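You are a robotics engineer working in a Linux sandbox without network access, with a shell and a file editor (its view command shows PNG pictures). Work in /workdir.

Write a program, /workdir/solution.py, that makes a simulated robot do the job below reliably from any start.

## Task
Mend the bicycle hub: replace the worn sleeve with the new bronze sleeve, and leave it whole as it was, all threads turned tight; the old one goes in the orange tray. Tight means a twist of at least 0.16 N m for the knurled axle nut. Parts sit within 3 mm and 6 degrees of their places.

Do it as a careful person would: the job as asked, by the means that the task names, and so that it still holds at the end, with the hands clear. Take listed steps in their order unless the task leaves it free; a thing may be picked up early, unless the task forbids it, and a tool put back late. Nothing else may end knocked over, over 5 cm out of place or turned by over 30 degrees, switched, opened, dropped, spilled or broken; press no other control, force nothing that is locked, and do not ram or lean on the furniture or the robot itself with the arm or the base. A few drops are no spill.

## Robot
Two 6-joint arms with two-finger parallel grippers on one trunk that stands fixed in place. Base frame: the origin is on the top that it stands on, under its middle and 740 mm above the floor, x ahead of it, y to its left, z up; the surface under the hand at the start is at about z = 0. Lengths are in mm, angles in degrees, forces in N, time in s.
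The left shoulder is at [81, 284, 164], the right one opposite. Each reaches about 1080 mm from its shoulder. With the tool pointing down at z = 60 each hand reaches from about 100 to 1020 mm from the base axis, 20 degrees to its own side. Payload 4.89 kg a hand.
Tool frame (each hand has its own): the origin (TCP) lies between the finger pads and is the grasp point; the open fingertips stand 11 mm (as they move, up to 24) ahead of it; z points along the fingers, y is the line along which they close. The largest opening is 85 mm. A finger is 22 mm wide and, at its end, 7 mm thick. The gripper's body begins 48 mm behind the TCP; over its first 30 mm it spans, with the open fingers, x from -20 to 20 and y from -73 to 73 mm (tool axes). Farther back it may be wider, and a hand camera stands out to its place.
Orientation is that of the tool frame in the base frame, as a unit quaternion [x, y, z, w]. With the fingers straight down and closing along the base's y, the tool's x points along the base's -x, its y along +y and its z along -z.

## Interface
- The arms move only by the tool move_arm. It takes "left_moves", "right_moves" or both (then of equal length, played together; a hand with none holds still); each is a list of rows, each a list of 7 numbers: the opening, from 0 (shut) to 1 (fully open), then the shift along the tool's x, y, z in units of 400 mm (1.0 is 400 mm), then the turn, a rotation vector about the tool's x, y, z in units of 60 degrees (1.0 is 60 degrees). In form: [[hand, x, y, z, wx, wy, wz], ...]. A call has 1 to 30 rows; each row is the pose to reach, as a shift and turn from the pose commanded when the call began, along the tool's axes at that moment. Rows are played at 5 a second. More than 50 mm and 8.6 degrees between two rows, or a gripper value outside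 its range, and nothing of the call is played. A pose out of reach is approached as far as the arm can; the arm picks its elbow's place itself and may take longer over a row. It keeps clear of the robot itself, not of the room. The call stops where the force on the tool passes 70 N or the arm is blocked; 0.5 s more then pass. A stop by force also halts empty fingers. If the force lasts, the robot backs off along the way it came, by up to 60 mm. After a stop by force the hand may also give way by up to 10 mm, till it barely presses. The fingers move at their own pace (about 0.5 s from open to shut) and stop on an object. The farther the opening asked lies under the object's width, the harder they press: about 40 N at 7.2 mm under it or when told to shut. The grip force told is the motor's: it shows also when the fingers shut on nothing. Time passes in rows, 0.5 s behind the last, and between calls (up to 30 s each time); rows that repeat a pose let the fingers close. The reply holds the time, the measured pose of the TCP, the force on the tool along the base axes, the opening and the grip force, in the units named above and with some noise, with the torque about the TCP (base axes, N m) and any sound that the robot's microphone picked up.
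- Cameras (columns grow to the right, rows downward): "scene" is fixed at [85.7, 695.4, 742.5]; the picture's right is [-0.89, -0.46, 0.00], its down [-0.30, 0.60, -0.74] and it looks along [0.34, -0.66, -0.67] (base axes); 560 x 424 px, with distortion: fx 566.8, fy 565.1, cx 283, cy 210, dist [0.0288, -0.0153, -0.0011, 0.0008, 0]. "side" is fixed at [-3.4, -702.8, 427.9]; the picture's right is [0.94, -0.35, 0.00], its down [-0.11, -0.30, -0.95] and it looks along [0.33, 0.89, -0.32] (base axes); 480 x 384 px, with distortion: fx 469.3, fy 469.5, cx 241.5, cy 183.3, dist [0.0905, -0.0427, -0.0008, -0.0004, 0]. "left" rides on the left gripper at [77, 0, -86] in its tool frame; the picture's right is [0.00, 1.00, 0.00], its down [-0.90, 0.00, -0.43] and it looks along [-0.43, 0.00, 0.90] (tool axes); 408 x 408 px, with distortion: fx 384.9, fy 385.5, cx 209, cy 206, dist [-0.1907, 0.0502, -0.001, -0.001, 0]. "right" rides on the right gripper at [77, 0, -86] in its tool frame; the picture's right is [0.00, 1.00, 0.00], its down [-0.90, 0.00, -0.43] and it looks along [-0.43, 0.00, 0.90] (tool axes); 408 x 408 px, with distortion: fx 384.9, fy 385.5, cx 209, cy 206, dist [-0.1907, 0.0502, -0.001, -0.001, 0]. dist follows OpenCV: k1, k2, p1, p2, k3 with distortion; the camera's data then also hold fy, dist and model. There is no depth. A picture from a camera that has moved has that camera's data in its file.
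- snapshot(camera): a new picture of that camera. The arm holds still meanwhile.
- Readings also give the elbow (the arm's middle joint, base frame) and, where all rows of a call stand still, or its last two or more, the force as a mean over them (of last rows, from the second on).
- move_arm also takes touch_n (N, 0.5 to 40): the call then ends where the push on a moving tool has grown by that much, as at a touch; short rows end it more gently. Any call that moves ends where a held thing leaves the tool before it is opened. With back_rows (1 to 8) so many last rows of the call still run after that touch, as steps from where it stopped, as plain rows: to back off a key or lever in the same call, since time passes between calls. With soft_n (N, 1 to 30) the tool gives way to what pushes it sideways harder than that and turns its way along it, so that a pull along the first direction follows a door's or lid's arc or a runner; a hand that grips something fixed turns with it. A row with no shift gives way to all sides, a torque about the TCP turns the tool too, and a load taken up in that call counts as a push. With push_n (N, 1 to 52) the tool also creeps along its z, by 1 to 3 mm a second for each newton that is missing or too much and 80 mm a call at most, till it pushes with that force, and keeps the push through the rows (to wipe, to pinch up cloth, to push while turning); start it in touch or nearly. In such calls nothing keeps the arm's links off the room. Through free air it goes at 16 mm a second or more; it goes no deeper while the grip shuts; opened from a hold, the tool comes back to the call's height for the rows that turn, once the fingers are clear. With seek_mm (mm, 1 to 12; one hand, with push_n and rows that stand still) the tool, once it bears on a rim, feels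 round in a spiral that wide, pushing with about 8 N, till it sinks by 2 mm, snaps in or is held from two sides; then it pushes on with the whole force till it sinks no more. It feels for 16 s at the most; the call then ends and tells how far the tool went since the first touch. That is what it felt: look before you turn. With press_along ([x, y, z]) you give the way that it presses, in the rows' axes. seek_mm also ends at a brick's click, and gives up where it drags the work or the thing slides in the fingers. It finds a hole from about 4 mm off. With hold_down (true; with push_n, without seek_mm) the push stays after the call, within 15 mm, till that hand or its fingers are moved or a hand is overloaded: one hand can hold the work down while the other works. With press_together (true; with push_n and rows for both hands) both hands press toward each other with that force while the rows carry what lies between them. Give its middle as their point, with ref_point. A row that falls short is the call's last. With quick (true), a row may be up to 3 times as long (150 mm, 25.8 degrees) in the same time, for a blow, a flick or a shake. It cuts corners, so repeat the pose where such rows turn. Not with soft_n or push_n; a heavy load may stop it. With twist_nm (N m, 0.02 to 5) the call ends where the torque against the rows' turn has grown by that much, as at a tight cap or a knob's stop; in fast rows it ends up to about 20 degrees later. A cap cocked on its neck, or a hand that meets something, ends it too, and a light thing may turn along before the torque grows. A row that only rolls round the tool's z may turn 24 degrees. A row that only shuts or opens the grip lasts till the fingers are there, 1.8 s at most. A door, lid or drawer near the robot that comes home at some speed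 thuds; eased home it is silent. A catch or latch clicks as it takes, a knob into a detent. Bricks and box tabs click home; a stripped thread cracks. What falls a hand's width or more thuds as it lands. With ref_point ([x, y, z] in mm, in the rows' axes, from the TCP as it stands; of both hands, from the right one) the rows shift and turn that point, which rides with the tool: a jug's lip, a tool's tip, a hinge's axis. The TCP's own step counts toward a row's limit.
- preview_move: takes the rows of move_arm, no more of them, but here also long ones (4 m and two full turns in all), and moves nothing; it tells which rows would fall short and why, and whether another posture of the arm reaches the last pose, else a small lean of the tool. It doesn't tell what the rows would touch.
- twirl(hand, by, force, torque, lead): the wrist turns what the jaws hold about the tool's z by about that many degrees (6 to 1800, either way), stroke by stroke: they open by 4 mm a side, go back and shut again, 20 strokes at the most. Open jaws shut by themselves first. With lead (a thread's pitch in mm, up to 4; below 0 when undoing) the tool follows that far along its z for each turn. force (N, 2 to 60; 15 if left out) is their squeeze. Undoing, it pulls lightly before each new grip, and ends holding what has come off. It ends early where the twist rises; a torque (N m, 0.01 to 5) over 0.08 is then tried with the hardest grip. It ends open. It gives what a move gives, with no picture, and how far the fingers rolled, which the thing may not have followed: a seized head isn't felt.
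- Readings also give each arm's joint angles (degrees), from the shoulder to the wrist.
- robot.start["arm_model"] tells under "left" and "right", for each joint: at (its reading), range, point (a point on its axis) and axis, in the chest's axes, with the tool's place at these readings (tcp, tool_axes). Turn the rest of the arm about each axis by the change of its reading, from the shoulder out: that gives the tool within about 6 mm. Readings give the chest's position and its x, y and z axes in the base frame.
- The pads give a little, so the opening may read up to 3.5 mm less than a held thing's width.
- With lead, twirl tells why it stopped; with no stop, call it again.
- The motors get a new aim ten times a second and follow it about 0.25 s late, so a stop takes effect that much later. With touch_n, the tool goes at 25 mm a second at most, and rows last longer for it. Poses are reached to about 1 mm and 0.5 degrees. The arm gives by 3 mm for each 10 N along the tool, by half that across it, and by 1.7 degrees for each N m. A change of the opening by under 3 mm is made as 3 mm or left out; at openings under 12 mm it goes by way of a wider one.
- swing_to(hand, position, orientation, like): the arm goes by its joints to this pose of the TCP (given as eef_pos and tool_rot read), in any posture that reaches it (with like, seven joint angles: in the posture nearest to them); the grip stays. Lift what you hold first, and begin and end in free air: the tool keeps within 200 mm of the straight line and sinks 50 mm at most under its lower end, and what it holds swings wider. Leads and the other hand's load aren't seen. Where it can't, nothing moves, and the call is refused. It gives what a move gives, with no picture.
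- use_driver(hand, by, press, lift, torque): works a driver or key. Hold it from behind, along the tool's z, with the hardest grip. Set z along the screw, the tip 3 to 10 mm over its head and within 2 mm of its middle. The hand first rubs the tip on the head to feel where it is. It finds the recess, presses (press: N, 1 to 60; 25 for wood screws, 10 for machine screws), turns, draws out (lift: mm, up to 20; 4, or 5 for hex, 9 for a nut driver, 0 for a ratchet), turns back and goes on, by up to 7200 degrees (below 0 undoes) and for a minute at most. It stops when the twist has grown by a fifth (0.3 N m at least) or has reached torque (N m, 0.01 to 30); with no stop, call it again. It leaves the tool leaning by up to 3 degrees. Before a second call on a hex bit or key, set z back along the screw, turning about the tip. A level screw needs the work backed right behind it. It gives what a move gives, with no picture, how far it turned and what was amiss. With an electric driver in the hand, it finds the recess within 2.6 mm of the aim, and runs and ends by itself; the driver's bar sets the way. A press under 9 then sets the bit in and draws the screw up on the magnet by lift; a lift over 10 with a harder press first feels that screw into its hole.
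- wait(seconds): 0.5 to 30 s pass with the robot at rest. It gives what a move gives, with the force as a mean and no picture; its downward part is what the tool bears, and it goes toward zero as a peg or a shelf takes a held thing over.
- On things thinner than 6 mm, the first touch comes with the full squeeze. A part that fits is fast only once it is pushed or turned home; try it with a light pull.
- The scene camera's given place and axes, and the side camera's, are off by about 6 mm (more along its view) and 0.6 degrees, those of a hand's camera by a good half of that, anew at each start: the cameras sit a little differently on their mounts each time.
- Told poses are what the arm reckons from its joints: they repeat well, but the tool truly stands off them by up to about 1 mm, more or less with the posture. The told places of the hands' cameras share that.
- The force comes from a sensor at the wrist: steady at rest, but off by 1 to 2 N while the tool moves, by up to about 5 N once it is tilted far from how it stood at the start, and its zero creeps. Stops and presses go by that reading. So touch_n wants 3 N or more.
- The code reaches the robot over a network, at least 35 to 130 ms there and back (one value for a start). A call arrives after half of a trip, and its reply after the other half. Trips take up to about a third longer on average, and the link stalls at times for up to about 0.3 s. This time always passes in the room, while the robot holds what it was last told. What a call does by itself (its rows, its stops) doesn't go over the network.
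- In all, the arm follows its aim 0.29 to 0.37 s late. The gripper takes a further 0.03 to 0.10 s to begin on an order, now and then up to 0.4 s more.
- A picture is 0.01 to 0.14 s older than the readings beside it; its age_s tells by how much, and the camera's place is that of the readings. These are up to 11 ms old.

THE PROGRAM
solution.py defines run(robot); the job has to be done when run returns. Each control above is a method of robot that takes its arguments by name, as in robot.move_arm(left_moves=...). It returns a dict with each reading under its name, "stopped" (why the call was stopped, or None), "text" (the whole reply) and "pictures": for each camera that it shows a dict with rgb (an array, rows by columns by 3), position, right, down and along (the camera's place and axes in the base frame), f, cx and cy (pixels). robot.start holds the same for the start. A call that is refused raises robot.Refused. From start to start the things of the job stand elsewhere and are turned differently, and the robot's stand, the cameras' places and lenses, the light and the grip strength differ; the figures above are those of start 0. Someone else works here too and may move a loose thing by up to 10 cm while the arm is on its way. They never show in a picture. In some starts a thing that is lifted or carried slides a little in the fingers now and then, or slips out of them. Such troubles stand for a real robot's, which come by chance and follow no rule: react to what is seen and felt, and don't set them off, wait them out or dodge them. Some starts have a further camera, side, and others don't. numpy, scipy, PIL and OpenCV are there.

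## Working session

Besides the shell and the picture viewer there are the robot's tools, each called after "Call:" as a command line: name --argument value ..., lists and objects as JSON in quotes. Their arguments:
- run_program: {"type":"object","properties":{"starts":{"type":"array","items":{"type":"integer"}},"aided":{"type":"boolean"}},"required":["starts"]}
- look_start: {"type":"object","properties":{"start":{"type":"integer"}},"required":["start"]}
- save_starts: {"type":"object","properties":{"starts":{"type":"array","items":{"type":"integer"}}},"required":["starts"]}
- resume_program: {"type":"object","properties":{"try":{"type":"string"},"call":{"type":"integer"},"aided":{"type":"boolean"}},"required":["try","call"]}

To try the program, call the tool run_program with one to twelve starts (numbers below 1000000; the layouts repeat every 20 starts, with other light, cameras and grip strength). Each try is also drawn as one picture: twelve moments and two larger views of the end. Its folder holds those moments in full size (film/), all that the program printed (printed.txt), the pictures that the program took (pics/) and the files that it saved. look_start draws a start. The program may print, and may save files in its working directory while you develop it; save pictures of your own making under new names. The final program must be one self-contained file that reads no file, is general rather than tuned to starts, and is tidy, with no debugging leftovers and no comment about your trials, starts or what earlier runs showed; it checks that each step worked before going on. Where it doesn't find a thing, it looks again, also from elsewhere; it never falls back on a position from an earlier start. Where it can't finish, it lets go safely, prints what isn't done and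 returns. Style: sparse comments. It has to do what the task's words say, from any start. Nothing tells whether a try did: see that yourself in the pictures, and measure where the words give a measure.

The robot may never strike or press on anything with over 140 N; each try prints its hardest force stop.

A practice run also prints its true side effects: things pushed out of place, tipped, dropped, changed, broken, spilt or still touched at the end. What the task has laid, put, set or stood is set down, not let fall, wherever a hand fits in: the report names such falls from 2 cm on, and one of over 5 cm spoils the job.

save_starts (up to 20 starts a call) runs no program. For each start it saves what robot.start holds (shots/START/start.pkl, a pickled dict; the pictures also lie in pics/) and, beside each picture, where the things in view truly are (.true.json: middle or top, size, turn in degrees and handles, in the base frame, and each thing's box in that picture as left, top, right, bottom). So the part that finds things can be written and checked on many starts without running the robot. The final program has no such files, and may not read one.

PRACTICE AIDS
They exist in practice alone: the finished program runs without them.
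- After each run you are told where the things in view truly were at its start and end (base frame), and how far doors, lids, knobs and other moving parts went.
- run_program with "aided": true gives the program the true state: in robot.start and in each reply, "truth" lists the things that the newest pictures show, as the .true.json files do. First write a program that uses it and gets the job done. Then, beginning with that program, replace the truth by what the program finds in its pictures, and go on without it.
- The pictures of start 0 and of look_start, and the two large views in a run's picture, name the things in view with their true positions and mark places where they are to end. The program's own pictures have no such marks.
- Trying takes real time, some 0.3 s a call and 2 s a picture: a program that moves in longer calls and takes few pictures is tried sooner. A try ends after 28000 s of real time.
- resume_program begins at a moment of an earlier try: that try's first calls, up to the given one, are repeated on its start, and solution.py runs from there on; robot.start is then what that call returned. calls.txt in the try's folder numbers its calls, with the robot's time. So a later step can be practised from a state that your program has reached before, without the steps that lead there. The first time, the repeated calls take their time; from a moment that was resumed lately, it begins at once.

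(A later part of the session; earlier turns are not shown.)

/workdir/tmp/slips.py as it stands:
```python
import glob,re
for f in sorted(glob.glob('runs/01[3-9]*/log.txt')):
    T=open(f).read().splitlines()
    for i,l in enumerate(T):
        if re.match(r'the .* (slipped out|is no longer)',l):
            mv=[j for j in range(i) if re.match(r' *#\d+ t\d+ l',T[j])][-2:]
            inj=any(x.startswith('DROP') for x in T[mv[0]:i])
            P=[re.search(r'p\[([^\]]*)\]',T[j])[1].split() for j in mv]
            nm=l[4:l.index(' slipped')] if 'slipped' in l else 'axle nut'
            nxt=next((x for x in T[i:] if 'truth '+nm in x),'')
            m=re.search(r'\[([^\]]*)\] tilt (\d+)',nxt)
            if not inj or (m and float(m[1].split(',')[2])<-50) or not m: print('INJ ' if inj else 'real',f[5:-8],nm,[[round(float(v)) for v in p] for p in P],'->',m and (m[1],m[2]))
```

Call:
run_program --starts '[10,29,57,105,111,4,47,35,49,71]' --aided true

```text
start 10: the program ran to its end; ended at 580 s after 336 calls; force stops 0; side effects: none; picture: runs/024_start10/film.png
truly, at the start (base frame, mm): bronze sleeve middle [310.0, 168.0, 18.0], turned 29.0 degrees; hub shell middle [300.0, 47.0, 76.0], turned -90.0 degrees; sprocket middle [300.0, 47.0, 129.0], turned -90.0 degrees; knurled axle nut middle [300.0, 47.0, 147.0], turned -90.0 degrees; orange tray top [300.0, -253.0, 4.0], turned -90.0 degrees; hub leaflet middle [603.0, -77.0, 133.0], turned -98.0 degrees; orange tray middle [300.0, -253.0, 15.0], turned -90.0 degrees
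truly, at the end (base frame, mm): bronze sleeve middle [301.0, 46.0, 72.0], turned 29.0 degrees; hub shell middle [299.0, 47.0, 76.0], turned -90.0 degrees; sprocket middle [300.0, 46.0, 129.0], turned -90.0 degrees; knurled axle nut middle [300.0, 47.0, 147.0], turned 64.0 degrees; worn sleeve middle [302.0, -254.0, 22.0], turned -90.0 degrees; orange tray top [300.0, -253.0, 4.0], turned -90.0 degrees; orange tray middle [300.0, -253.0, 15.0], turned -90.0 degrees; hub leaflet middle [603.0, -77.0, 133.0], turned -98.0 degrees; puncture kit middle [220.0, -980.0, 8.0], turned -6.0 degrees
The hub is mended and the worn sleeve is in the tray.
calls 336 t 580 cpu 36 pics 47

start 29: the program ran to its end; ended at 810 s after 486 calls; force stops 0; side effects: none; picture: runs/024_start29/film.png
truly, at the start (base frame, mm): bronze sleeve middle [215.0, -25.0, 18.0], turned 99.0 degrees; hub shell middle [200.0, 97.0, 76.0], turned -90.0 degrees; sealed bearing middle [200.0, 97.0, 113.0], turned -90.0 degrees; sprocket middle [200.0, 97.0, 129.0], turned -90.0 degrees; knurled axle nut middle [200.0, 97.0, 147.0], turned -90.0 degrees; orange tray top [200.0, -203.0, 4.0], turned -90.0 degrees; hub leaflet middle [437.0, 25.0, 133.0], turned -83.0 degrees
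truly, at the end (base frame, mm): hub shell middle [200.0, 97.0, 76.0], turned 14.0 degrees; sealed bearing middle [200.0, 97.0, 113.0], turned -80.0 degrees; sprocket middle [200.0, 97.0, 129.0], turned -90.0 degrees; knurled axle nut middle [200.0, 97.0, 147.0], turned 62.0 degrees; worn sleeve middle [202.0, -203.0, 22.0], turned -90.0 degrees; orange tray top [200.0, -203.0, 4.0], turned -90.0 degrees; orange tray middle [200.0, -203.0, 15.0], turned -90.0 degrees; hub leaflet middle [437.0, 25.0, 133.0], turned -83.0 degrees; puncture kit middle [120.0, -930.0, 8.0], turned -6.0 degrees; valve box middle [250.0, -930.0, 8.0], turned 5.0 degrees
the hub shell slipped out of the fingers; trying again
the bearing slipped out of the fingers; trying again
the sprocket slipped out of the fingers; trying again
The hub is mended and the worn sleeve is in the tray.
calls 486 t 810 cpu 101 pics 70

start 57: the program ran to its end; ended at 724 s after 420 calls; force stops 0; side effects: none; picture: runs/024_start57/film.png
truly, at the start (base frame, mm): bronze sleeve middle [228.0, -24.0, 18.0], turned -84.0 degrees; hub shell middle [250.0, 147.0, 76.0], turned -90.0 degrees; sprocket middle [250.0, 147.0, 129.0], turned -90.0 degrees; knurled axle nut middle [250.0, 147.0, 147.0], turned -90.0 degrees; orange tray top [250.0, -153.0, 4.0], turned -90.0 degrees; hub leaflet middle [597.0, 177.0, 133.0], turned -80.0 degrees; orange tray middle [250.0, -153.0, 15.0], turned -90.0 degrees
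truly, at the end (base frame, mm): bronze sleeve middle [250.0, 147.0, 72.0], turned -85.0 degrees; hub shell middle [249.0, 148.0, 76.0], turned 71.0 degrees; sprocket middle [249.0, 147.0, 129.0], turned -90.0 degrees; knurled axle nut middle [250.0, 147.0, 147.0], turned 50.0 degrees; worn sleeve middle [252.0, -154.0, 22.0], turned -90.0 degrees; orange tray top [250.0, -153.0, 4.0], turned -90.0 degrees; orange tray middle [250.0, -153.0, 15.0], turned -90.0 degrees; puncture kit middle [170.0, -880.0, 8.0], turned -6.0 degrees
the hub shell slipped out of the fingers; trying again
the axle nut slipped out of the fingers; trying again
The hub is mended and the worn sleeve is in the tray.
calls 420 t 724 cpu 54 pics 61

start 105: the program ran to its end; ended at 629 s after 363 calls; force stops 0; side effects: none; picture: runs/024_start105/film.png
truly, at the start (base frame, mm): bronze sleeve middle [238.0, -28.0, 18.0], turned -180.0 degrees; hub shell middle [200.0, 97.0, 76.0], turned -90.0 degrees; sealed bearing middle [200.0, 97.0, 113.0], turned -90.0 degrees; sprocket middle [200.0, 97.0, 129.0], turned -90.0 degrees; knurled axle nut middle [200.0, 97.0, 147.0], turned -90.0 degrees; orange tray top [200.0, -203.0, 4.0], turned -90.0 degrees; hub leaflet middle [533.0, 199.0, 133.0], turned -70.0 degrees
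truly, at the end (base frame, mm): bronze sleeve middle [201.0, 97.0, 72.0], turned -180.0 degrees; hub shell middle [200.0, 97.0, 76.0], turned -90.0 degrees; sprocket middle [200.0, 97.0, 129.0], turned -90.0 degrees; knurled axle nut middle [200.0, 97.0, 147.0], turned 68.0 degrees; worn sleeve middle [201.0, -203.0, 22.0], turned -90.0 degrees; orange tray top [200.0, -203.0, 4.0], turned -90.0 degrees; orange tray middle [200.0, -203.0, 15.0], turned -90.0 degrees; puncture kit middle [120.0, -930.0, 8.0], turned -6.0 degrees; valve box middle [250.0, -930.0, 8.0], turned 5.0 degrees
the bearing slipped out of the fingers; trying again
The hub is mended and the worn sleeve is in the tray.
calls 363 t 629 cpu 40 pics 52

start 111: the program ran to its end; ended at 593 s after 337 calls; force stops 0; side effects: none; picture: runs/024_start111/film.png
truly, at the start (base frame, mm): bronze sleeve middle [195.0, 47.0, 18.0], turned 2.0 degrees; hub shell middle [250.0, 147.0, 76.0], turned -90.0 degrees; sprocket middle [250.0, 147.0, 129.0], turned -90.0 degrees; knurled axle nut middle [250.0, 147.0, 147.0], turned -90.0 degrees; orange tray top [250.0, -153.0, 4.0], turned -90.0 degrees; hub leaflet middle [575.0, 235.0, 133.0], turned -84.0 degrees
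truly, at the end (base frame, mm): bronze sleeve middle [249.0, 147.0, 72.0], turned 1.0 degrees; hub shell middle [250.0, 147.0, 76.0], turned -90.0 degrees; sprocket middle [250.0, 146.0, 129.0], turned -90.0 degrees; knurled axle nut middle [250.0, 147.0, 147.0], turned 69.0 degrees; worn sleeve middle [251.0, -154.0, 22.0], turned -90.0 degrees; orange tray top [250.0, -153.0, 4.0], turned -90.0 degrees; orange tray middle [250.0, -153.0, 15.0], turned -90.0 degrees; puncture kit middle [170.0, -880.0, 8.0], turned -6.0 degrees
The hub is mended and the worn sleeve is in the tray.
calls 337 t 593 cpu 37 pics 47

start 4: the program ran to its end; ended at 576 s after 343 calls; force stops 0; side effects: none; picture: runs/024_start4/film.png
truly, at the start (base frame, mm): bronze sleeve middle [154.0, 104.0, 18.0], turned 17.0 degrees; hub shell middle [250.0, 147.0, 76.0], turned -90.0 degrees; sprocket middle [250.0, 147.0, 129.0], turned -90.0 degrees; knurled axle nut middle [250.0, 147.0, 147.0], turned -90.0 degrees; orange tray top [276.0, -83.0, 4.0], turned -35.0 degrees; hub leaflet middle [584.0, 119.0, 133.0], turned -108.0 degrees; orange tray middle [276.0, -83.0, 15.0], turned -35.0 degrees
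truly, at the end (base frame, mm): bronze sleeve middle [249.0, 146.0, 72.0], turned 18.0 degrees; hub shell middle [250.0, 146.0, 76.0], turned -90.0 degrees; sprocket middle [249.0, 147.0, 129.0], turned -90.0 degrees; knurled axle nut middle [250.0, 147.0, 147.0], turned 50.0 degrees; worn sleeve middle [277.0, -84.0, 22.0], turned -60.0 degrees; orange tray top [276.0, -83.0, 4.0], turned -35.0 degrees; orange tray middle [276.0, -83.0, 15.0], turned -35.0 degrees; hub leaflet middle [584.0, 119.0, 133.0], turned -108.0 degrees; puncture kit middle [170.0, -880.0, 8.0], turned -6.0 degrees
the sprocket slipped out of the fingers; trying again
The hub is mended and the worn sleeve is in the tray.
calls 343 t 576 cpu 47 pics 50

start 47: the program ran to its end; ended at 1653 s after 1179 calls; force stops 0; side effects: coaster nut on the floor; picture: runs/024_start47/film.png
truly, at the start (base frame, mm): bronze sleeve middle [120.0, 153.0, 18.0], turned -67.0 degrees; hub shell middle [200.0, 147.0, 76.0], turned -90.0 degrees; sprocket middle [200.0, 147.0, 129.0], turned -90.0 degrees; knurled axle nut middle [200.0, 147.0, 147.0], turned -90.0 degrees; orange tray top [253.0, -14.0, 4.0], turned 71.0 degrees; hub leaflet middle [542.0, 86.0, 133.0], turned -100.0 degrees; orange tray middle [253.0, -14.0, 15.0], turned 71.0 degrees
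truly, at the end (base frame, mm): bronze sleeve middle [200.0, 146.0, 72.0], turned -84.0 degrees; hub shell middle [200.0, 147.0, 76.0], turned -90.0 degrees; sprocket middle [200.0, 148.0, 129.0], turned -90.0 degrees; knurled axle nut middle [722.0, 1206.0, -732.0], turned 148.0 degrees; worn sleeve middle [255.0, -15.0, 22.0], turned -75.0 degrees; orange tray top [253.0, -14.0, 4.0], turned 71.0 degrees; puncture kit middle [120.0, -880.0, 8.0], turned -6.0 degrees; brown mailer left inner wall middle [170.0, -1008.0, 2.0], turned to 0.0 degrees (shut 90.0, open 0.0); valve box middle [250.0, -880.0, 8.0], turned 5.0 degrees
truly, parts that move: brown mailer left inner wall turns from 90 (shut) to 0 (open) degrees: 0 at the start, 0 to 0 on the way, 0 at the end
the axle nut slipped out of the fingers; trying again
Stopped: the axle nut was not found. Not done: screw the axle nut on tight; check the tray.
calls 1179 t 1653 cpu 204 pics 153

start 35: the program ran to its end; ended at 561 s after 335 calls; force stops 0; side effects: none; picture: runs/024_start35/film.png
truly, at the start (base frame, mm): bronze sleeve middle [165.0, 170.0, 18.0], turned -33.0 degrees; hub shell middle [250.0, 147.0, 76.0], turned -90.0 degrees; sprocket middle [250.0, 147.0, 129.0], turned -90.0 degrees; knurled axle nut middle [250.0, 147.0, 147.0], turned -90.0 degrees; orange tray top [250.0, -153.0, 4.0], turned -90.0 degrees; hub leaflet middle [535.0, 175.0, 133.0], turned -101.0 degrees
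truly, at the end (base frame, mm): bronze sleeve middle [249.0, 146.0, 72.0], turned -31.0 degrees; hub shell middle [250.0, 147.0, 76.0], turned -90.0 degrees; sprocket middle [250.0, 148.0, 129.0], turned -90.0 degrees; knurled axle nut middle [250.0, 147.0, 147.0], turned 52.0 degrees; worn sleeve middle [252.0, -154.0, 22.0], turned -90.0 degrees; orange tray top [250.0, -153.0, 4.0], turned -90.0 degrees; orange tray middle [250.0, -153.0, 15.0], turned -90.0 degrees; puncture kit middle [170.0, -880.0, 8.0], turned -6.0 degrees
The hub is mended and the worn sleeve is in the tray.
calls 335 t 561 cpu 37 pics 48

start 49: the program ran to its end; ended at 556 s after 333 calls; force stops 0; side effects: none; picture: runs/024_start49/film.png
truly, at the start (base frame, mm): bronze sleeve middle [215.0, -25.0, 18.0], turned 99.0 degrees; hub shell middle [200.0, 97.0, 76.0], turned -90.0 degrees; sprocket middle [200.0, 97.0, 129.0], turned -90.0 degrees; knurled axle nut middle [200.0, 97.0, 147.0], turned -90.0 degrees; orange tray top [200.0, -203.0, 4.0], turned -90.0 degrees; hub leaflet middle [437.0, 25.0, 133.0], turned -83.0 degrees
truly, at the end (base frame, mm): bronze sleeve middle [200.0, 96.0, 72.0], turned 98.0 degrees; hub shell middle [200.0, 97.0, 76.0], turned -90.0 degrees; sprocket middle [201.0, 97.0, 129.0], turned -90.0 degrees; knurled axle nut middle [200.0, 97.0, 147.0], turned 62.0 degrees; worn sleeve middle [202.0, -203.0, 22.0], turned -90.0 degrees; orange tray top [200.0, -203.0, 4.0], turned -90.0 degrees; orange tray middle [200.0, -203.0, 15.0], turned -90.0 degrees; hub leaflet middle [437.0, 25.0, 133.0], turned -83.0 degrees; puncture kit middle [120.0, -930.0, 8.0], turned -6.0 degrees; valve box middle [250.0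, -930.0, 8.0], turned 5.0 degrees
The hub is mended and the worn sleeve is in the tray.
calls 333 t 556 cpu 37 pics 47

start 71: the program ran to its end; ended at 689 s after 429 calls; force stops 0; side effects: none; picture: runs/024_start71/film.png
truly, at the start (base frame, mm): bronze sleeve middle [195.0, 47.0, 18.0], turned 2.0 degrees; hub shell middle [250.0, 147.0, 76.0], turned -90.0 degrees; sprocket middle [250.0, 147.0, 129.0], turned -90.0 degrees; knurled axle nut middle [250.0, 147.0, 147.0], turned -90.0 degrees; orange tray top [250.0, -153.0, 4.0], turned -90.0 degrees; hub leaflet middle [575.0, 235.0, 133.0], turned -84.0 degrees
truly, at the end (base frame, mm): bronze sleeve middle [250.0, 147.0, 72.0], turned 0.0 degrees; hub shell middle [249.0, 147.0, 76.0], turned -29.0 degrees; sprocket middle [249.0, 147.0, 129.0], turned -98.0 degrees; knurled axle nut middle [250.0, 147.0, 147.0], turned 70.0 degrees; worn sleeve middle [251.0, -154.0, 22.0], turned -90.0 degrees; orange tray top [250.0, -153.0, 4.0], turned -90.0 degrees; orange tray middle [250.0, -153.0, 15.0], turned -90.0 degrees; puncture kit middle [170.0, -880.0, 8.0], turned -6.0 degrees
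the bronze sleeve slipped out of the fingers; trying again
the hub shell slipped out of the fingers; trying again
The hub is mended and the worn sleeve is in the tray.
calls 429 t 689 cpu 68 pics 61
```

```bash
cd /workdir; n=$(grep -n "slipped out" runs/024_start47/log.txt | head -1 | cut -d: -f1); sed -n "$((n-16)),$((n+22))p" runs/024_start47/log.txt | cut -c1-200; sed -i "s#runs/01\[3-9\]\*/log.txt#runs/02[0-9]*/log.txt#" tmp/slips.py; python tmp/slips.py; grep -c "truth axle nut" runs/024_start47/log.txt; grep "truth axle nut" runs/024_start47/log.txt | uniq -c | tail -5
```

```text
   #275 t448 l n1  p[312.9 202.7  70.9] R(75 [-0.  0.  0.]) q6 92 w42.7 F[0.1 0.  0.4] T0.0  
   #276 t451 l n9 {'touch_n': 8} p[313.2 203.1  25.8] R(75 [-0.  0.  0.]) q6 92 w42.7 F[ 0.1 -0.2  0.8] T-0.01  
   #277 t452 l n1  p[313.  203.1  25.8] R(75 [-0.  0.  0.]) q6 92 w28.1 F[0.2 0.  0.6] T-0.01  
   > gauge []
    #278 PIC 43
       truth axle nut [313.0, 203.0, 8.0] tilt 0 [0.0, 15.0]
    S(151 q0.86 [313.2 203.4   7.6] [0.0, 0.0, 1.0])
   < gauge = None cpu 0.3 H(axle nut w28.1 off[-0.5  0.  18.3] ax[-0.0, -0.0, -1.0] a0)
  < pick = None cpu 0.9 
 < fetch = None cpu 0.9 
 > start_thread [<axle nut None [0.0, 0.0, 1.0]>]
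  > bring_over_axle [<axle nut None [0.0, 0.0, 1.0]>]
   > fetch [<axle nut None [0.0, 0.0, 1.0]>]
   < fetch = None cpu 0.0 
   #280 t455 l n4  p[313.  203.7 105.7] R(75 [-0.  0.  0.]) q6 92 w28.1 F[-0.2 -0.1 -1.3] T-0.03  
   #281 t457 l n12  p[251.6 165.8 178.7] R(30 [-0. -0.  0.]) q6 58 w0.0 F[ 0.4 -0.6 -0.2] T-0.05 stopped in row 8 (left hand): the held thing left the tool;  
  ! bring_over_axle Slipped('the axle nut slipped out of the fingers')
 ! start_thread Slipped('the axle nut slipped out of the fingers')
! screw_on Slipped('the axle nut slipped out of the fingers')
the axle nut slipped out of the fingers; trying again
> back_off []
 #282 t459 l n6  p[251.2 165.9 249. ] R(30 [-0. -0.  0.]) q6 58 w0.0 F[-0.2 -0.4 -0.6] T-0.02  
< back_off = None cpu 0.0 
> screw_on [<axle nut None [0.0, 0.0, 1.0]>]
 > fetch [<axle nut None [0.0, 0.0, 1.0]>]
  > pick [<axle nut None [0.0, 0.0, 1.0]>]
   > locate [<axle nut None [0.0, 0.0, 1.0]>]
    > candidates [<axle nut None [0.0, 0.0, 1.0]>, [], False]
    < candidates = [] cpu 0.0 
    > look [[251.6 165.8   0. ], 430, 25.60, 0, parts]
     #285 t461 l n3  p[251.1 165.7 301.4] R(30 [-0. -0.  0.]) q6 58 w0.0 F[ 0.   0.  -0.1] T-0.03  
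     #286 t463 l n7  p[358.  195.7 301.3] R(15 [-11.  38.   0.]) q6 17 w85.2 F[ 1.7 -1.6 -1.4] T-0.22  ['heard: thud, thud, thud']
     #287 PIC 44
        truth axle nut [329.0, 818.0, -725.0] tilt 92 [-740.0, -711.0]
    < look = view cpu 0.1 
    > candidates [<axle nut None [0.0, 0.0, 1.0]>, [view], False]
    < candidates = [[ 70.  312.9  15. ]] cpu 0.0 
    > inspect [<axle nut None [0.0, 0.0, 1.0]>, [ 70.  312.9  15. ], False]
     > look [[ 70.  312.9  15. ], 197.28, 0, -60, parts]
real 020_start69 bearing [[200, 97, 192], [202, 94, 194]] -> ('200.0, 97.0, 113.0', '0')
real 020_start69 bronze sleeve [[216, -24, 50], [216, -24, 116]] -> ('220.0, -21.0, 18.0', '0')
real 020_start69 axle nut [[250, 217, 26], [249, 217, 97]] -> ('250.0, 217.0, 8.0', '0')
real 020_start71 hub shell [[322, 300, 80], [322, 299, 158]] -> ('322.0, 293.0, 34.0', '0')
real 020_start71 axle nut [[370, 108, 26], [370, 107, 93]] -> ('369.0, 111.0, 8.0', '0')
real 021_start105 worn sleeve [[200, 97, 104], [200, 97, 180]] -> ('200.0, 98.0, 72.0', '2')
real 021_start105 axle nut [[314, 41, 26], [314, 41, 106]] -> ('277.0, 24.0, 8.0', '180')
real 021_start105 axle nut [[308, 24, 24], [308, 24, 102]] -> ('333.0, 55.0, 8.0', '0')
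real 021_start109 bronze sleeve [[214, -24, 129], [212, 13, 174]] -> ('220.0, -8.0, 18.0', '0')
real 021_start19 axle nut [[245, 11, 106], [252, 132, 190]] -> ('135.0, 321.0, 14.0', '90')
real 021_start20 bearing [[346, 379, 28], [345, 379, 107]] -> ('347.0, 381.0, 6.0', '0')
real 021_start29 sprocket [[90, 154, 112], [90, 154, 84]] -> ('93.0, 149.0, 10.0', '0')
real 021_start29 hub shell [[330, 314, 81], [330, 314, 162]] -> ('296.0, 322.0, 28.0', '90')
real 021_start29 bearing [[282, -72, 28], [282, -71, 109]] -> ('278.0, -73.0, 6.0', '0')
real 021_start35 sprocket [[250, 147, 196], [302, 208, 179]] -> ('343.0, 260.0, 10.0', '0')
real 021_start49 hub shell [[329, 312, 80], [328, 312, 160]] -> ('170.0, 359.0, 27.0', '90')
real 021_start57 axle nut [[250, 147, 191], [361, 90, 106]] -> ('342.0, 99.0, 8.0', '0')
real 021_start57 sprocket [[250, 147, 197], [324, 158, 198]] -> ('403.0, 195.0, 10.0', '0')
real 021_start57 hub shell [[249, 147, 123], [250, 147, 239]] -> ('250.0, 148.0, 76.0', '0')
real 021_start69 axle nut [[200, 98, 191], [226, 42, 189]] -> ('219.0, 10.0, 14.0', '90')
real 021_start69 hub shell [[200, 97, 123], [200, 98, 196]] -> ('200.0, 97.0, 76.0', '0')
real 021_start69 hub shell [[200, 98, 123], [200, 97, 200]] -> ('200.0, 96.0, 76.0', '0')
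real 021_start69 axle nut [[250, 218, 28], [250, 218, 91]] -> ('250.0, 218.0, 8.0', '0')
real 021_start71 sprocket [[385, 92, 33], [384, 92, 104]] -> ('378.0, 111.0, 10.0', '0')
real 023_start0 bearing [[250, 146, 136], [250, 146, 193]] -> ('250.0, 148.0, 113.0', '0')
real 023_start111 bearing [[276, 10, 59], [276, 10, 54]] -> ('275.0, 10.0, 6.0', '0')
real 023_start111 worn sleeve [[250, 146, 214], [268, 39, 137]] -> ('246.0, 96.0, 27.0', '90')
real 023_start111 worn sleeve [[241, 88, 39], [241, 87, 136]] -> ('397.0, -165.0, 17.0', '90')
real 023_start111 sprocket [[383, 202, 32], [382, 202, 110]] -> ('386.0, 199.0, 10.0', '0')
real 023_start19 bearing [[138, 139, 109], [206, 138, 199]] -> ('189.0, 137.0, 6.0', '0')
real 023_start19 bearing [[140, 139, 29], [139, 139, 109]] -> ('139.0, 134.0, 6.0', '0')
real 023_start30 bearing [[418, -9, 59], [418, -9, 50]] -> ('416.0, -10.0, 6.0', '0')
real 023_start52 axle nut [[312, 153, 107], [257, 119, 167]] -> ('299.0, 160.0, 8.0', '0')
real 023_start55 bronze sleeve [[164, 170, 49], [164, 171, 127]] -> ('161.0, 186.0, 18.0', '0')
real 023_start55 hub shell [[361, 364, 80], [360, 364, 160]] -> ('424.0, 258.0, 34.0', '180')
real 023_start55 bearing [[313, 284, 28], [313, 284, 108]] -> ('315.0, 275.0, 6.0', '0')
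real 023_start69 worn sleeve [[200, 98, 212], [210, -147, 128]] -> ('204.0, -84.0, 17.0', '90')
real 023_start69 bronze sleeve [[214, -25, 132], [212, 5, 159]] -> ('205.0, -47.0, 17.0', '90')
real 023_start69 bearing [[203, -39, 108], [205, 4, 159]] -> ('198.0, -45.0, 6.0', '180')
real 024_start105 bearing [[281, 233, 109], [244, 151, 188]] -> ('368.0, 203.0, 6.0', '180')
real 024_start29 hub shell [[330, 314, 80], [329, 313, 161]] -> ('283.0, 313.0, 28.0', '90')
real 024_start29 bearing [[282, -71, 108], [213, 69, 192]] -> ('234.0, 39.0, 16.0', '0')
real 024_start29 sprocket [[90, 154, 113], [125, 129, 189]] -> ('118.0, 136.0, 10.0', '0')
real 024_start4 sprocket [[250, 147, 197], [384, 90, 114]] -> ('368.0, 103.0, 10.0', '0')
real 024_start47 axle nut [[313, 204, 106], [252, 166, 179]] -> ('329.0, 818.0, -725.0', '92')
real 024_start57 hub shell [[330, 283, 80], [329, 283, 160]] -> ('366.0, 308.0, 28.0', '90')
real 024_start57 axle nut [[362, 91, 26], [361, 91, 97]] -> ('362.0, 96.0, 8.0', '0')
real 024_start71 bronze sleeve [[195, 47, 49], [195, 47, 129]] -> ('195.0, 47.0, 18.0', '0')
real 024_start71 hub shell [[322, 300, 81], [322, 300, 162]] -> ('309.0, 215.0, 28.0', '90')
113
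      4          truth axle nut [722.0, 1206.0, -732.0] tilt 0 [-740.0, -725.0]
      1         truth axle nut [722.0, 1206.0, -732.0] tilt 0 [-740.0, -725.0]
      6          truth axle nut [722.0, 1206.0, -732.0] tilt 0 [-740.0, -725.0]
      1         truth axle nut [722.0, 1206.0, -732.0] tilt 0 [-740.0, -725.0]
      2          truth axle nut [722.0, 1206.0, -732.0] tilt 0 [-740.0, -725.0]
```

```bash
cd /workdir && cat build.sh && ./build.sh && wc -l solution.py && awk 'length>120{print FILENAME": "FNR}' solution.py; python -m pyflakes solution.py 2>&1 | head; sed -n 1,420p solution.py
```

```text
#!/bin/bash
# build.sh [dev [extra file]]
cd /workdir
cat src/a_head.py src/b_arm.py src/c_shape.py src/d_view.py src/e_find.py src/f_bench.py src/g_job.py > solution.py
[ "$1" = dev ] && { [ -n "$2" ] && cat "$2" >> solution.py; cat src/z_dev.py >> solution.py; }
python -c "import ast;ast.parse(open('solution.py').read())" && wc -l solution.py
1616 solution.py
1616 solution.py
python3.13: No module named pyflakes
"""Replace the worn sleeve of a bicycle hub, working with the left arm and its hand camera."""
from collections import namedtuple
from functools import lru_cache

import cv2
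import numpy as np
from scipy.ndimage import maximum_filter1d
from scipy.optimize import least_squares
from scipy.spatial.transform import Rotation as Rot

norm = np.linalg.norm
X, Y, Z = np.eye(3)
DOWN = Rot.from_quat([0, 1, 0, 0])
CAMERA_AT = np.array([77.0, 0.0, -86.0])
CAMERA_ALONG = np.array([-0.432, 0.0, 0.902])
WRIST = 242.0
WRIST_OFFSET = 134.0
AXLE_TOP = 149.0
PITCH = 1.5
TIGHT = 0.24
FULLY_TIGHT = 0.36
EDGE_FLOOR = 0.012
TABLE_WARMTH = 1.1


class GiveUp(Exception):
    pass


class Slipped(Exception):
    pass


class Blocked(Exception):
    pass


def unit(v):
    return np.asarray(v, float) / max(norm(v), 1e-15)


def at(xy, z):
    return np.array([xy[0], xy[1], z], float)


def turn(vector):
    return Rot.from_rotvec(vector, degrees=True)


def wrap(angle):
    return (angle + 180.0) % 360.0 - 180.0


def heading(angle):
    return np.array([np.cos(np.radians(angle)), np.sin(np.radians(angle)), 0.0])


def bearing(v):
    return np.degrees(np.arctan2(v[1], v[0]))


def angle_between(a, b):
    return np.degrees(np.arctan2(norm(np.cross(a, b)), np.dot(a, b)))


def swing(a, b):
    """Rotation vector of the shortest turn from direction a to direction b."""
    return unit(np.cross(a, b)) * angle_between(a, b)


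def orient(yaw, lean=(0, 0, 0)):
    return turn(lean) * turn(Z * yaw) * DOWN


def yaw_and_lean(rot):
    lean = swing(-Z, rot.apply(Z))
    return (turn(-lean) * rot * DOWN.inv()).as_rotvec(degrees=True)[2], lean


class Arm:
    """One arm, moved in base coordinates. pos and rot are commanded; tcp and tool are measured."""

    def __init__(self, robot, side):
        self.robot, self.side = robot, side
        self.base = at(robot.start['arm_model'][side]['point'][0], 0)
        self.opening = 85.0
        self.read(robot.start)
        self.pos, self.rot = self.tcp, self.tool

    def read(self, reply):
        self.tcp = np.array(reply[self.side + '_eef_pos'], float)
        self.tool = Rot.from_quat(reply[self.side + '_tool_rot'])
        self.force = np.array(reply[self.side + '_force'], float)
        self.twist = reply[self.side + '_ft_torque'][2]
        self.width = reply[self.side + '_gripper_width']
        self.wrist = reply[self.side + '_joint angles'][-1]
        self.stopped = reply['stopped']

    def rows(self, steps):
        rows = [[self.opening / 85, *(shift / 400), *(spin / 60)] for shift, spin in steps]
        return {self.side + '_moves': np.array(rows).tolist()}

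    def steps(self, poses):
        """Shifts and turns from the commanded pose; a turn carries on past 180 degrees instead of flipping."""
        back, steps, spin = self.rot.inv(), [], np.zeros(3)
        for pos, rot in poses:
            short = (back * rot).as_rotvec(degrees=True)
            long = short - 360 * unit(short)
            spin = short if norm(short - spin) <= norm(long - spin) else long
            steps.append((back.apply(pos - self.pos), spin))
        return steps

    def play(self, steps, **options):
        """Play (shift, turn) steps in tool axes; False if the call was stopped or fell short."""
        self.read(self.robot.move_arm(**self.rows(steps), **options))
        shift, spin = steps[-1]
        if self.stopped:
            fine = [(np.zeros(3), np.zeros(3))] + steps
            fine = np.array([np.concatenate(step) for step in fine])
            fine = np.concatenate([np.linspace(a, b, 40) for a, b in zip(fine, fine[1:])])
            miss = norm(self.pos + self.rot.apply(fine[:, :3]) - self.tcp, axis=1)
            miss += np.degrees((self.tool.inv() * self.rot * turn(fine[:, 3:])).magnitude())
            shift, spin = np.split(fine[miss.argmin()], 2)
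        self.pos, self.rot = self.pos + self.rot.apply(shift), self.rot * turn(spin)
        astray = norm(self.pos - self.tcp) > 2.5 + 0.35 * norm(self.force)
        if astray or 'push_n' in options:
            self.pos = self.tcp
        if np.degrees((self.tool.inv() * self.rot).magnitude()) > 3:
            self.rot, astray = self.tool, True
        return not (self.stopped or astray)

    def follow(self, poses, **options):
        return all(self.play(self.steps(poses[i:i + 20]), **options) for i in range(0, len(poses), 20))

    def line(self, pos, step=30.0, hold=0, **options):
        count = max(1, int(np.ceil(norm(pos - self.pos) / step)))
        points = [*np.linspace(self.pos, pos, count + 1)[1:]] + [pos] * hold
        return self.follow([(p, self.rot) for p in points], **options)

    def jaws(self, opening):
        self.opening = min(opening, 85.0)
        return self.line(self.pos)

    def roll(self, angle, lead=0.0, **options):
        """Turn about the tool's own axis, advancing by lead for each turn."""
        angles = np.linspace(0, angle, int(abs(angle) / 23.5) + 2)[1:]
        return self.play([(Z * lead * a / 360, Z * a) for a in angles], **options)

    def revolve(self, centre, angle, lead, **options):
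        """Turn clockwise about the upright line through centre, sinking by lead for each turn."""
        angles = np.linspace(0, angle, int(abs(angle) / 8.5) + 2)[1:]
        out = self.pos - centre
        return self.follow([(centre + turn(-Z * a).apply(out) - Z * lead * a / 360, turn(-Z * a) * self.rot)
                            for a in angles], **options)

    def plane(self, pos, rot):
        """Heading of the vertical plane in which the arm stands for a tool pose."""
        wrist = (pos - rot.apply(Z) * WRIST - self.base)[:2]
        offset = np.degrees(np.arcsin(min(1.0, WRIST_OFFSET / norm(wrist))))
        return bearing(wrist) + offset * np.sign(self.base[1])

    def wrist_joints(self, pos, rot):
        """Points along the wrist for a tool pose, and the angle of its last joint."""
        across = heading(self.plane(pos, rot) + 90)
        link = unit(np.cross(across, rot.apply(Z)))
        centre = pos - rot.apply(Z) * WRIST
        points = [centre + link * a + across * b for a, b in ((0, 0), (50, 0), (100, 0), (100, 65), (100, 130))]
        return np.array(points), bearing(rot.inv().apply(link))

    def suits(self, pos, rot):
        """A quick guess at whether a pose is comfortably in reach, and not behind the trunk."""
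        points, roll = self.wrist_joints(pos, rot)
        near, far = norm((points[2] - self.base)[:2]), norm(points[-1] - self.base - Z * 163)
        behind = any(bearing(out) < -100 and norm(out[:2]) > 300 for out in (pos - self.base, points[0] - self.base))
        return abs(roll) < 160 and near > 175 and far < 800 and not behind

    def arc(self, start, end, step=35.0):
        """Poses on a way that bends round the arm's own base and keeps the wrist roll in range."""
        ends = []
        for pos, rot in (start, end):
            out = pos - self.base
            plane, (yaw, lean) = self.plane(pos, rot), yaw_and_lean(rot)
            ends.append([norm(out[:2]), bearing(out), pos[2], plane + wrap(yaw - plane), *lean])
        span = np.diff(ends, axis=0)[0]
        length = norm([span[0], np.radians(span[1]) * max(ends[0][0], ends[1][0]), span[2]])
        count = int(max(length / step, (abs(span[3]) + norm(span[4:])) / 8.3)) + 1
        return [(self.base + heading(e[1]) * e[0] + Z * e[2], orient(e[3], e[4:]))
                for e in np.linspace(*ends, count + 1)[1:]]

    def reaches(self, stops, poses=()):
        """Ask the robot whether it can go in arcs from stop to stop, and then straight through the poses."""
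        way = []
        for start, end in zip([(self.pos, self.rot), *stops], stops):
            way += self.arc(start, end)[::-5][::-1]
        try:
            return 'short' not in self.robot.preview_move(**self.rows(self.steps([*way, *poses])))['text']
        except self.robot.Refused:
            return False


def frame(axis):
    return turn(swing(Z, axis) if axis[2] > -0.9999 else X * 180).as_matrix()


def ring(radius, z, spacing):
    a = np.linspace(0, 2 * np.pi, int(2 * np.pi * radius / spacing) + 4, endpoint=False)
    return np.c_[radius * np.cos(a), radius * np.sin(a), np.full(len(a), z)]


def lattice(low, high, spacing):
    sides = [np.linspace(a, b, int(np.ceil(abs(b - a) / spacing)) + 1) for a, b in zip(low, high)]
    return np.stack(np.meshgrid(*sides), axis=-1).reshape(-1, 3)


class Shape:
    """A turned part: bands of (bottom, top, outer radius, bore radius) and marks of (height, radius).

    Its own axes have their origin at half its height. Teeth stand out from the widest band.
    """

    def __init__(self, bands, marks=(), teeth=0.0):
        bands = np.array(bands, float)
        self.height = bands[:, 1].max()
        self.bands = bands - [self.height / 2, self.height / 2, 0, 0]
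        self.solid = self.bands.copy()
        self.solid[bands[:, 2].argmax(), 2] += teeth
        self.radius = self.solid[:, 2].max()
        self.skin = np.concatenate([ring(r, z, 8) for low, high, r, _ in self.solid
                                    for z in np.linspace(low, high, int((high - low) / 12) + 2)])
        self.rims = [(z - self.height / 2, r, 1, -1) for z, r in marks]
        for band in self.bands:
            for end, face in ((0, -1), (1, 1)):
                shared = self.bands[self.bands[:, 1 - end] == band[end], 2:]
                for r, limit in ((band[2], -0.5 if band[1] - band[0] < 3.5 else -1), (band[3], 0)):
                    if r > 0 and r not in shared:
                        self.rims.append((band[end], r, face, limit))

    @staticmethod
    def gap(points, bands):
        """Distance from the bands, below 0 inside them."""
        r, z = norm(points[..., :2], axis=-1)[..., None], points[..., 2:]
        low, high, outer, bore = bands.T
        up, out = np.maximum(low - z, z - high), np.maximum(r - outer, bore - r)
        return np.where((up > 0) & (out > 0), np.sqrt(up * up + out * out), np.maximum(up, out)).min(axis=-1)

    def distance(self, points, centre, axis):
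        return self.gap((points - centre) @ frame(axis), self.solid)

    def placed(self, centre, axis, scale=1.0):
        return centre + scale * self.skin @ frame(axis).T

    def solids(self, centre, axis, grown=0.0):
        return [centre + np.concatenate([ring(r + grown, z, 4) for z in (low - grown, high + grown)]) @ frame(axis).T
                for low, high, r, _ in self.solid]

    def rest_height(self, axis):
        """How far the centre stands above the lowest point."""
        return (self.solid[:, 2:3] * norm(axis[:2]) - self.solid[:, :2] * axis[2]).max()

    def outline(self, eye, spacing):
        """Points and tangents of the edges that are seen from eye."""
        points = [ring(r, z, spacing) for z, r, face, limit in self.rims if face * unit(eye - Z * z)[2] >= limit]
        tangents = [np.cross(Z, p) / norm(p[0, :2]) for p in points]
        for low, high, r, _ in self.bands:
            if norm(eye[:2]) > r + 1 and high - low > 3.5:
                z = np.arange(low + spacing / 2, high, spacing)
                for side in (1, -1):
                    edge = heading(bearing(eye) + side * np.degrees(np.arccos(r / norm(eye[:2]))))
                    points.append(edge * r + np.outer(z, Z))
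                    tangents.append(np.tile(Z, (len(z), 1)))
        points, tangents = np.concatenate(points), np.concatenate(tangents)
        rays = (eye - points) / norm(eye - points, axis=1)[:, None]
        way = points[:, None] + rays[:, None] * np.arange(0.9, self.height + self.radius, 2.0)[:, None]
        seen = self.gap(way, self.bands).min(axis=1) > -0.15
        return points[seen], tangents[seen]


class Part:
    """A loose part. seat: height of its foot on the hub. width, above: its grip along the axis, with the
    TCP that far above its foot. waist: (height, half length, diameter) of the band for other grips.
    sure: the share of its edges that a picture has to confirm."""

    def __init__(self, name, shape, seat, width, above, waist, sure, two_way=False, hues=None):
        self.name, self.shape, self.width, self.sure, self.two_way, self.hues = name, shape, width, sure, two_way, hues
        self.home = seat + shape.height / 2
        self.above = above - shape.height / 2
        self.waist = (waist[0] - shape.height / 2, *waist[1:])
        self.centre, self.axis = None, Z

    @property
    def tilt(self):
        return angle_between(self.axis, Z)


def make_parts():
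    nut = Shape([(0, 4, 10.4, 5.1), (4, 15, 13.45, 5.1)])
    sprocket = Shape([(0, 4.5, 16.9, 5.3), (4.5, 7.5, 30.4, 5.3), (7.5, 20, 14.5, 5.3)], teeth=3.6)
    bearing = Shape([(0, 12, 15.5, 5.5)], [(z, r) for z in (0, 12) for r in (8.6, 13.1)])
    shell = Shape([(0, 6.3, 22.7, 20.4), (6.3, 9.2, 27.9, 20.4), (9.2, 53.4, 22.3, 20.4), (53.4, 56.3, 27.9, 5.4),
                   (56.3, 65, 21.3, 5.4), (65, 68, 21.3, 17.5)])
    sleeve = Shape([(0, 36, 16.55, 8.7)], [(z, 16.55) for z in (9, 18, 27)])
    return (Part('axle nut', nut, 140, 27, 26, (9.5, 5.5, 27), 0.5),
            Part('sprocket', sprocket, 119, 29, 32.5, (6, 1.5, 67), 0.19),
            Part('bearing', bearing, 107, 31, 28.5, (6, 6, 31), 0.55, two_way=True),
            Part('hub shell', shell, 42, 42, 80.5, (31.3, 22, 44), 0.26),
            Part('worn sleeve', sleeve, 54, 33, 49.5, (18, 18, 33), 0.5, two_way=True, hues=(8, 30.5)),
            Part('bronze sleeve', sleeve, 54, 33, 49.5, (18, 18, 33), 0.5, two_way=True, hues=(30.5, 62)))


STACK = Shape([(0, 3, 27.9, 0), (3, 47.6, 22.2, 0), (47.6, 50.6, 27.9, 0), (50.6, 74, 21, 0), (74, 77, 30.3, 0),
               (77, 89.5, 14.6, 0), (94.5, 105.5, 13.45, 5.1)])
STACK_MIDDLE = 155 - STACK.height / 2
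HOLDER_POST = Shape([(0, 10, 22.5, 0), (10, 20, 17.5, 0), (20, 26, 8.5, 0), (26, AXLE_TOP - 32, 5, 0)])
POST_MIDDLE = AXLE_TOP - HOLDER_POST.height / 2
ARM_BASE = Shape([(0, 230, 80, 0)])


def to_hsv(rgb):
    return cv2.cvtColor(cv2.GaussianBlur(rgb, (0, 0), 1) / 255, cv2.COLOR_RGB2HSV)


def balanced(rgb):
    """The picture without its warm or cold cast, judged by the green table top."""
    hue, saturation, value = cv2.split(to_hsv(rgb))
    table = rgb[(hue > 55) & (hue < 170) & (saturation > 0.11) & (value > 0.2) & (value < 0.9)] + 0.5
    warmth = np.median(table[:, 0] / table[:, 2]) / TABLE_WARMTH if len(table) > 0.1 * hue.size else 1.0
    gains = np.float32([warmth ** -0.5, 1, warmth ** 0.5])
    return np.minimum(rgb * gains / gains.min(), 255)


def is_green(hsv):
    return (hsv[..., 0] > 66) & (hsv[..., 0] < 175) & (hsv[..., 1] > 0.07)


def is_red(hsv, limit=13):
    return (wrap(hsv[..., 0]) > -15) & (wrap(hsv[..., 0]) < limit) & (hsv[..., 1] > 0.25)


def is_orange(hsv):
    return (hsv[..., 0] > 12.5) & (hsv[..., 0] < 30) & (hsv[..., 1] > 0.45) & (hsv[..., 2] > 0.3)


def disc(radius):
    return cv2.getStructuringElement(cv2.MORPH_ELLIPSE, (int(radius) * 2 + 1,) * 2)


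def outlines(mask):
    return cv2.findContours(np.uint8(mask), cv2.RETR_EXTERNAL, cv2.CHAIN_APPROX_SIMPLE)[0]


class View:
    """A picture without its lens distortion, with its edge strength for each edge direction."""
    BINS = 12

    def __init__(self, picture, error, tool, tcp, width, holding):
        rgb, self.f = picture['rgb'], picture['f']
        self.centre = np.array(rgb.shape[1::-1]) * 0.56
        self.size = tuple(int(v) for v in self.centre * 2)
        lens = np.array([[self.f, 0, picture['cx']], [0, picture.get('fy', self.f), picture['cy']], [0, 0, 1]])
        flat = np.array([[self.f, 0, self.centre[0]], [0, self.f, self.centre[1]], [0, 0, 1]])
        dist = np.array(picture.get('dist', [0] * 5), float)
        maps = cv2.initUndistortRectifyMap(lens, dist, None, flat, self.size, cv2.CV_32FC1)
        self.valid = cv2.erode(cv2.remap(np.ones(rgb.shape[:2], np.uint8), *maps, cv2.INTER_NEAREST),
                               np.ones((5, 5)), borderValue=0)
        axes = np.array([picture[key] for key in ('right', 'down', 'along')], float).T
        self.told = np.array(picture['position'], float), Rot.from_matrix(axes).as_matrix()
        self.correct(error)
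        self.valid[self.cover(tcp + tool.apply(corners) for corners in finger_boxes(width, holding))] = 0
        rgb = balanced(np.float32(cv2.remap(rgb, *maps, cv2.INTER_CUBIC, borderMode=cv2.BORDER_REPLICATE)))
        tone = cv2.GaussianBlur(np.log(rgb + 25), (0, 0), 0.8)
        self.gx, self.gy = (cv2.Sobel(tone, cv2.CV_32F, *d, scale=1 / 8) for d in ((1, 0), (0, 1)))
        self.hsv = to_hsv(rgb)
        tint, green = tone[..., ::2] - tone[..., 1:2], is_green(self.hsv) & (self.valid > 0)
        table = np.median(tint[green], axis=0) if green.mean() > 0.03 else np.array([-0.13, -0.18])
        self.foreign = norm(cv2.GaussianBlur(tint, (0, 0), 0.7) - table, axis=2) > 0.55 * norm(table)
        self.stray = self.bare = self.empty = np.zeros_like(green)
        self.maps = {}

    def pose(self, error):
        eye, axes = self.told
        return eye + axes @ error[:3], axes @ turn(error[3:]).as_matrix()

    def correct(self, error):
        self.eye, self.axes = self.pose(error)

    def project(self, points, pose=None):
        eye, axes = pose or (self.eye, self.axes)
        local = (points - eye) @ axes
        return local[..., :2] / np.maximum(local[..., 2:], 5) * self.f + self.centre

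    def on_plane(self, pixels, z):
        rays = np.insert((np.asarray(pixels) - self.centre) / self.f, 2, 1, axis=-1) @ self.axes.T
        return self.eye + rays * (z - self.eye[2]) / np.minimum(rays[..., 2:], -1e-3)

    def scale(self, point):
        return self.f / max((point - self.eye) @ self.axes[:, 2], 20)

    def lookup(self, image, points):
        u, v = np.moveaxis(np.clip(np.round(self.project(points)), 0, np.subtract(self.size, 1)).astype(int), -1, 0)
        return image[v, u]

    def cover(self, solids):
        """The pixels on which convex solids, each given by its corners, are seen."""
        mask = np.zeros(self.size[::-1], np.uint8)
        for corners in solids:
            if ((corners - self.eye) @ self.axes[:, 2]).max() > 5:
                cv2.fillConvexPoly(mask, cv2.convexHull(np.int32(self.project(corners).round())), 1)
        return mask > 0

    def shows(self, points):
        return self.lookup(self.valid, points) > 0

    def evidence(self, slack):
        """Per edge direction and pixel: up to about 100 for an edge within slack pixels, below 0 for none."""
        if slack not in self.maps:
            layers = []
            for angle in np.arange(self.BINS) * np.pi / self.BINS:
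                c, s = np.float32([np.cos(angle), np.sin(angle)])
                edge = np.abs(self.gx * c + self.gy * s) - np.abs(self.gy * c - self.gx * s)
                edge = np.maximum(edge.max(axis=2), 0)
```

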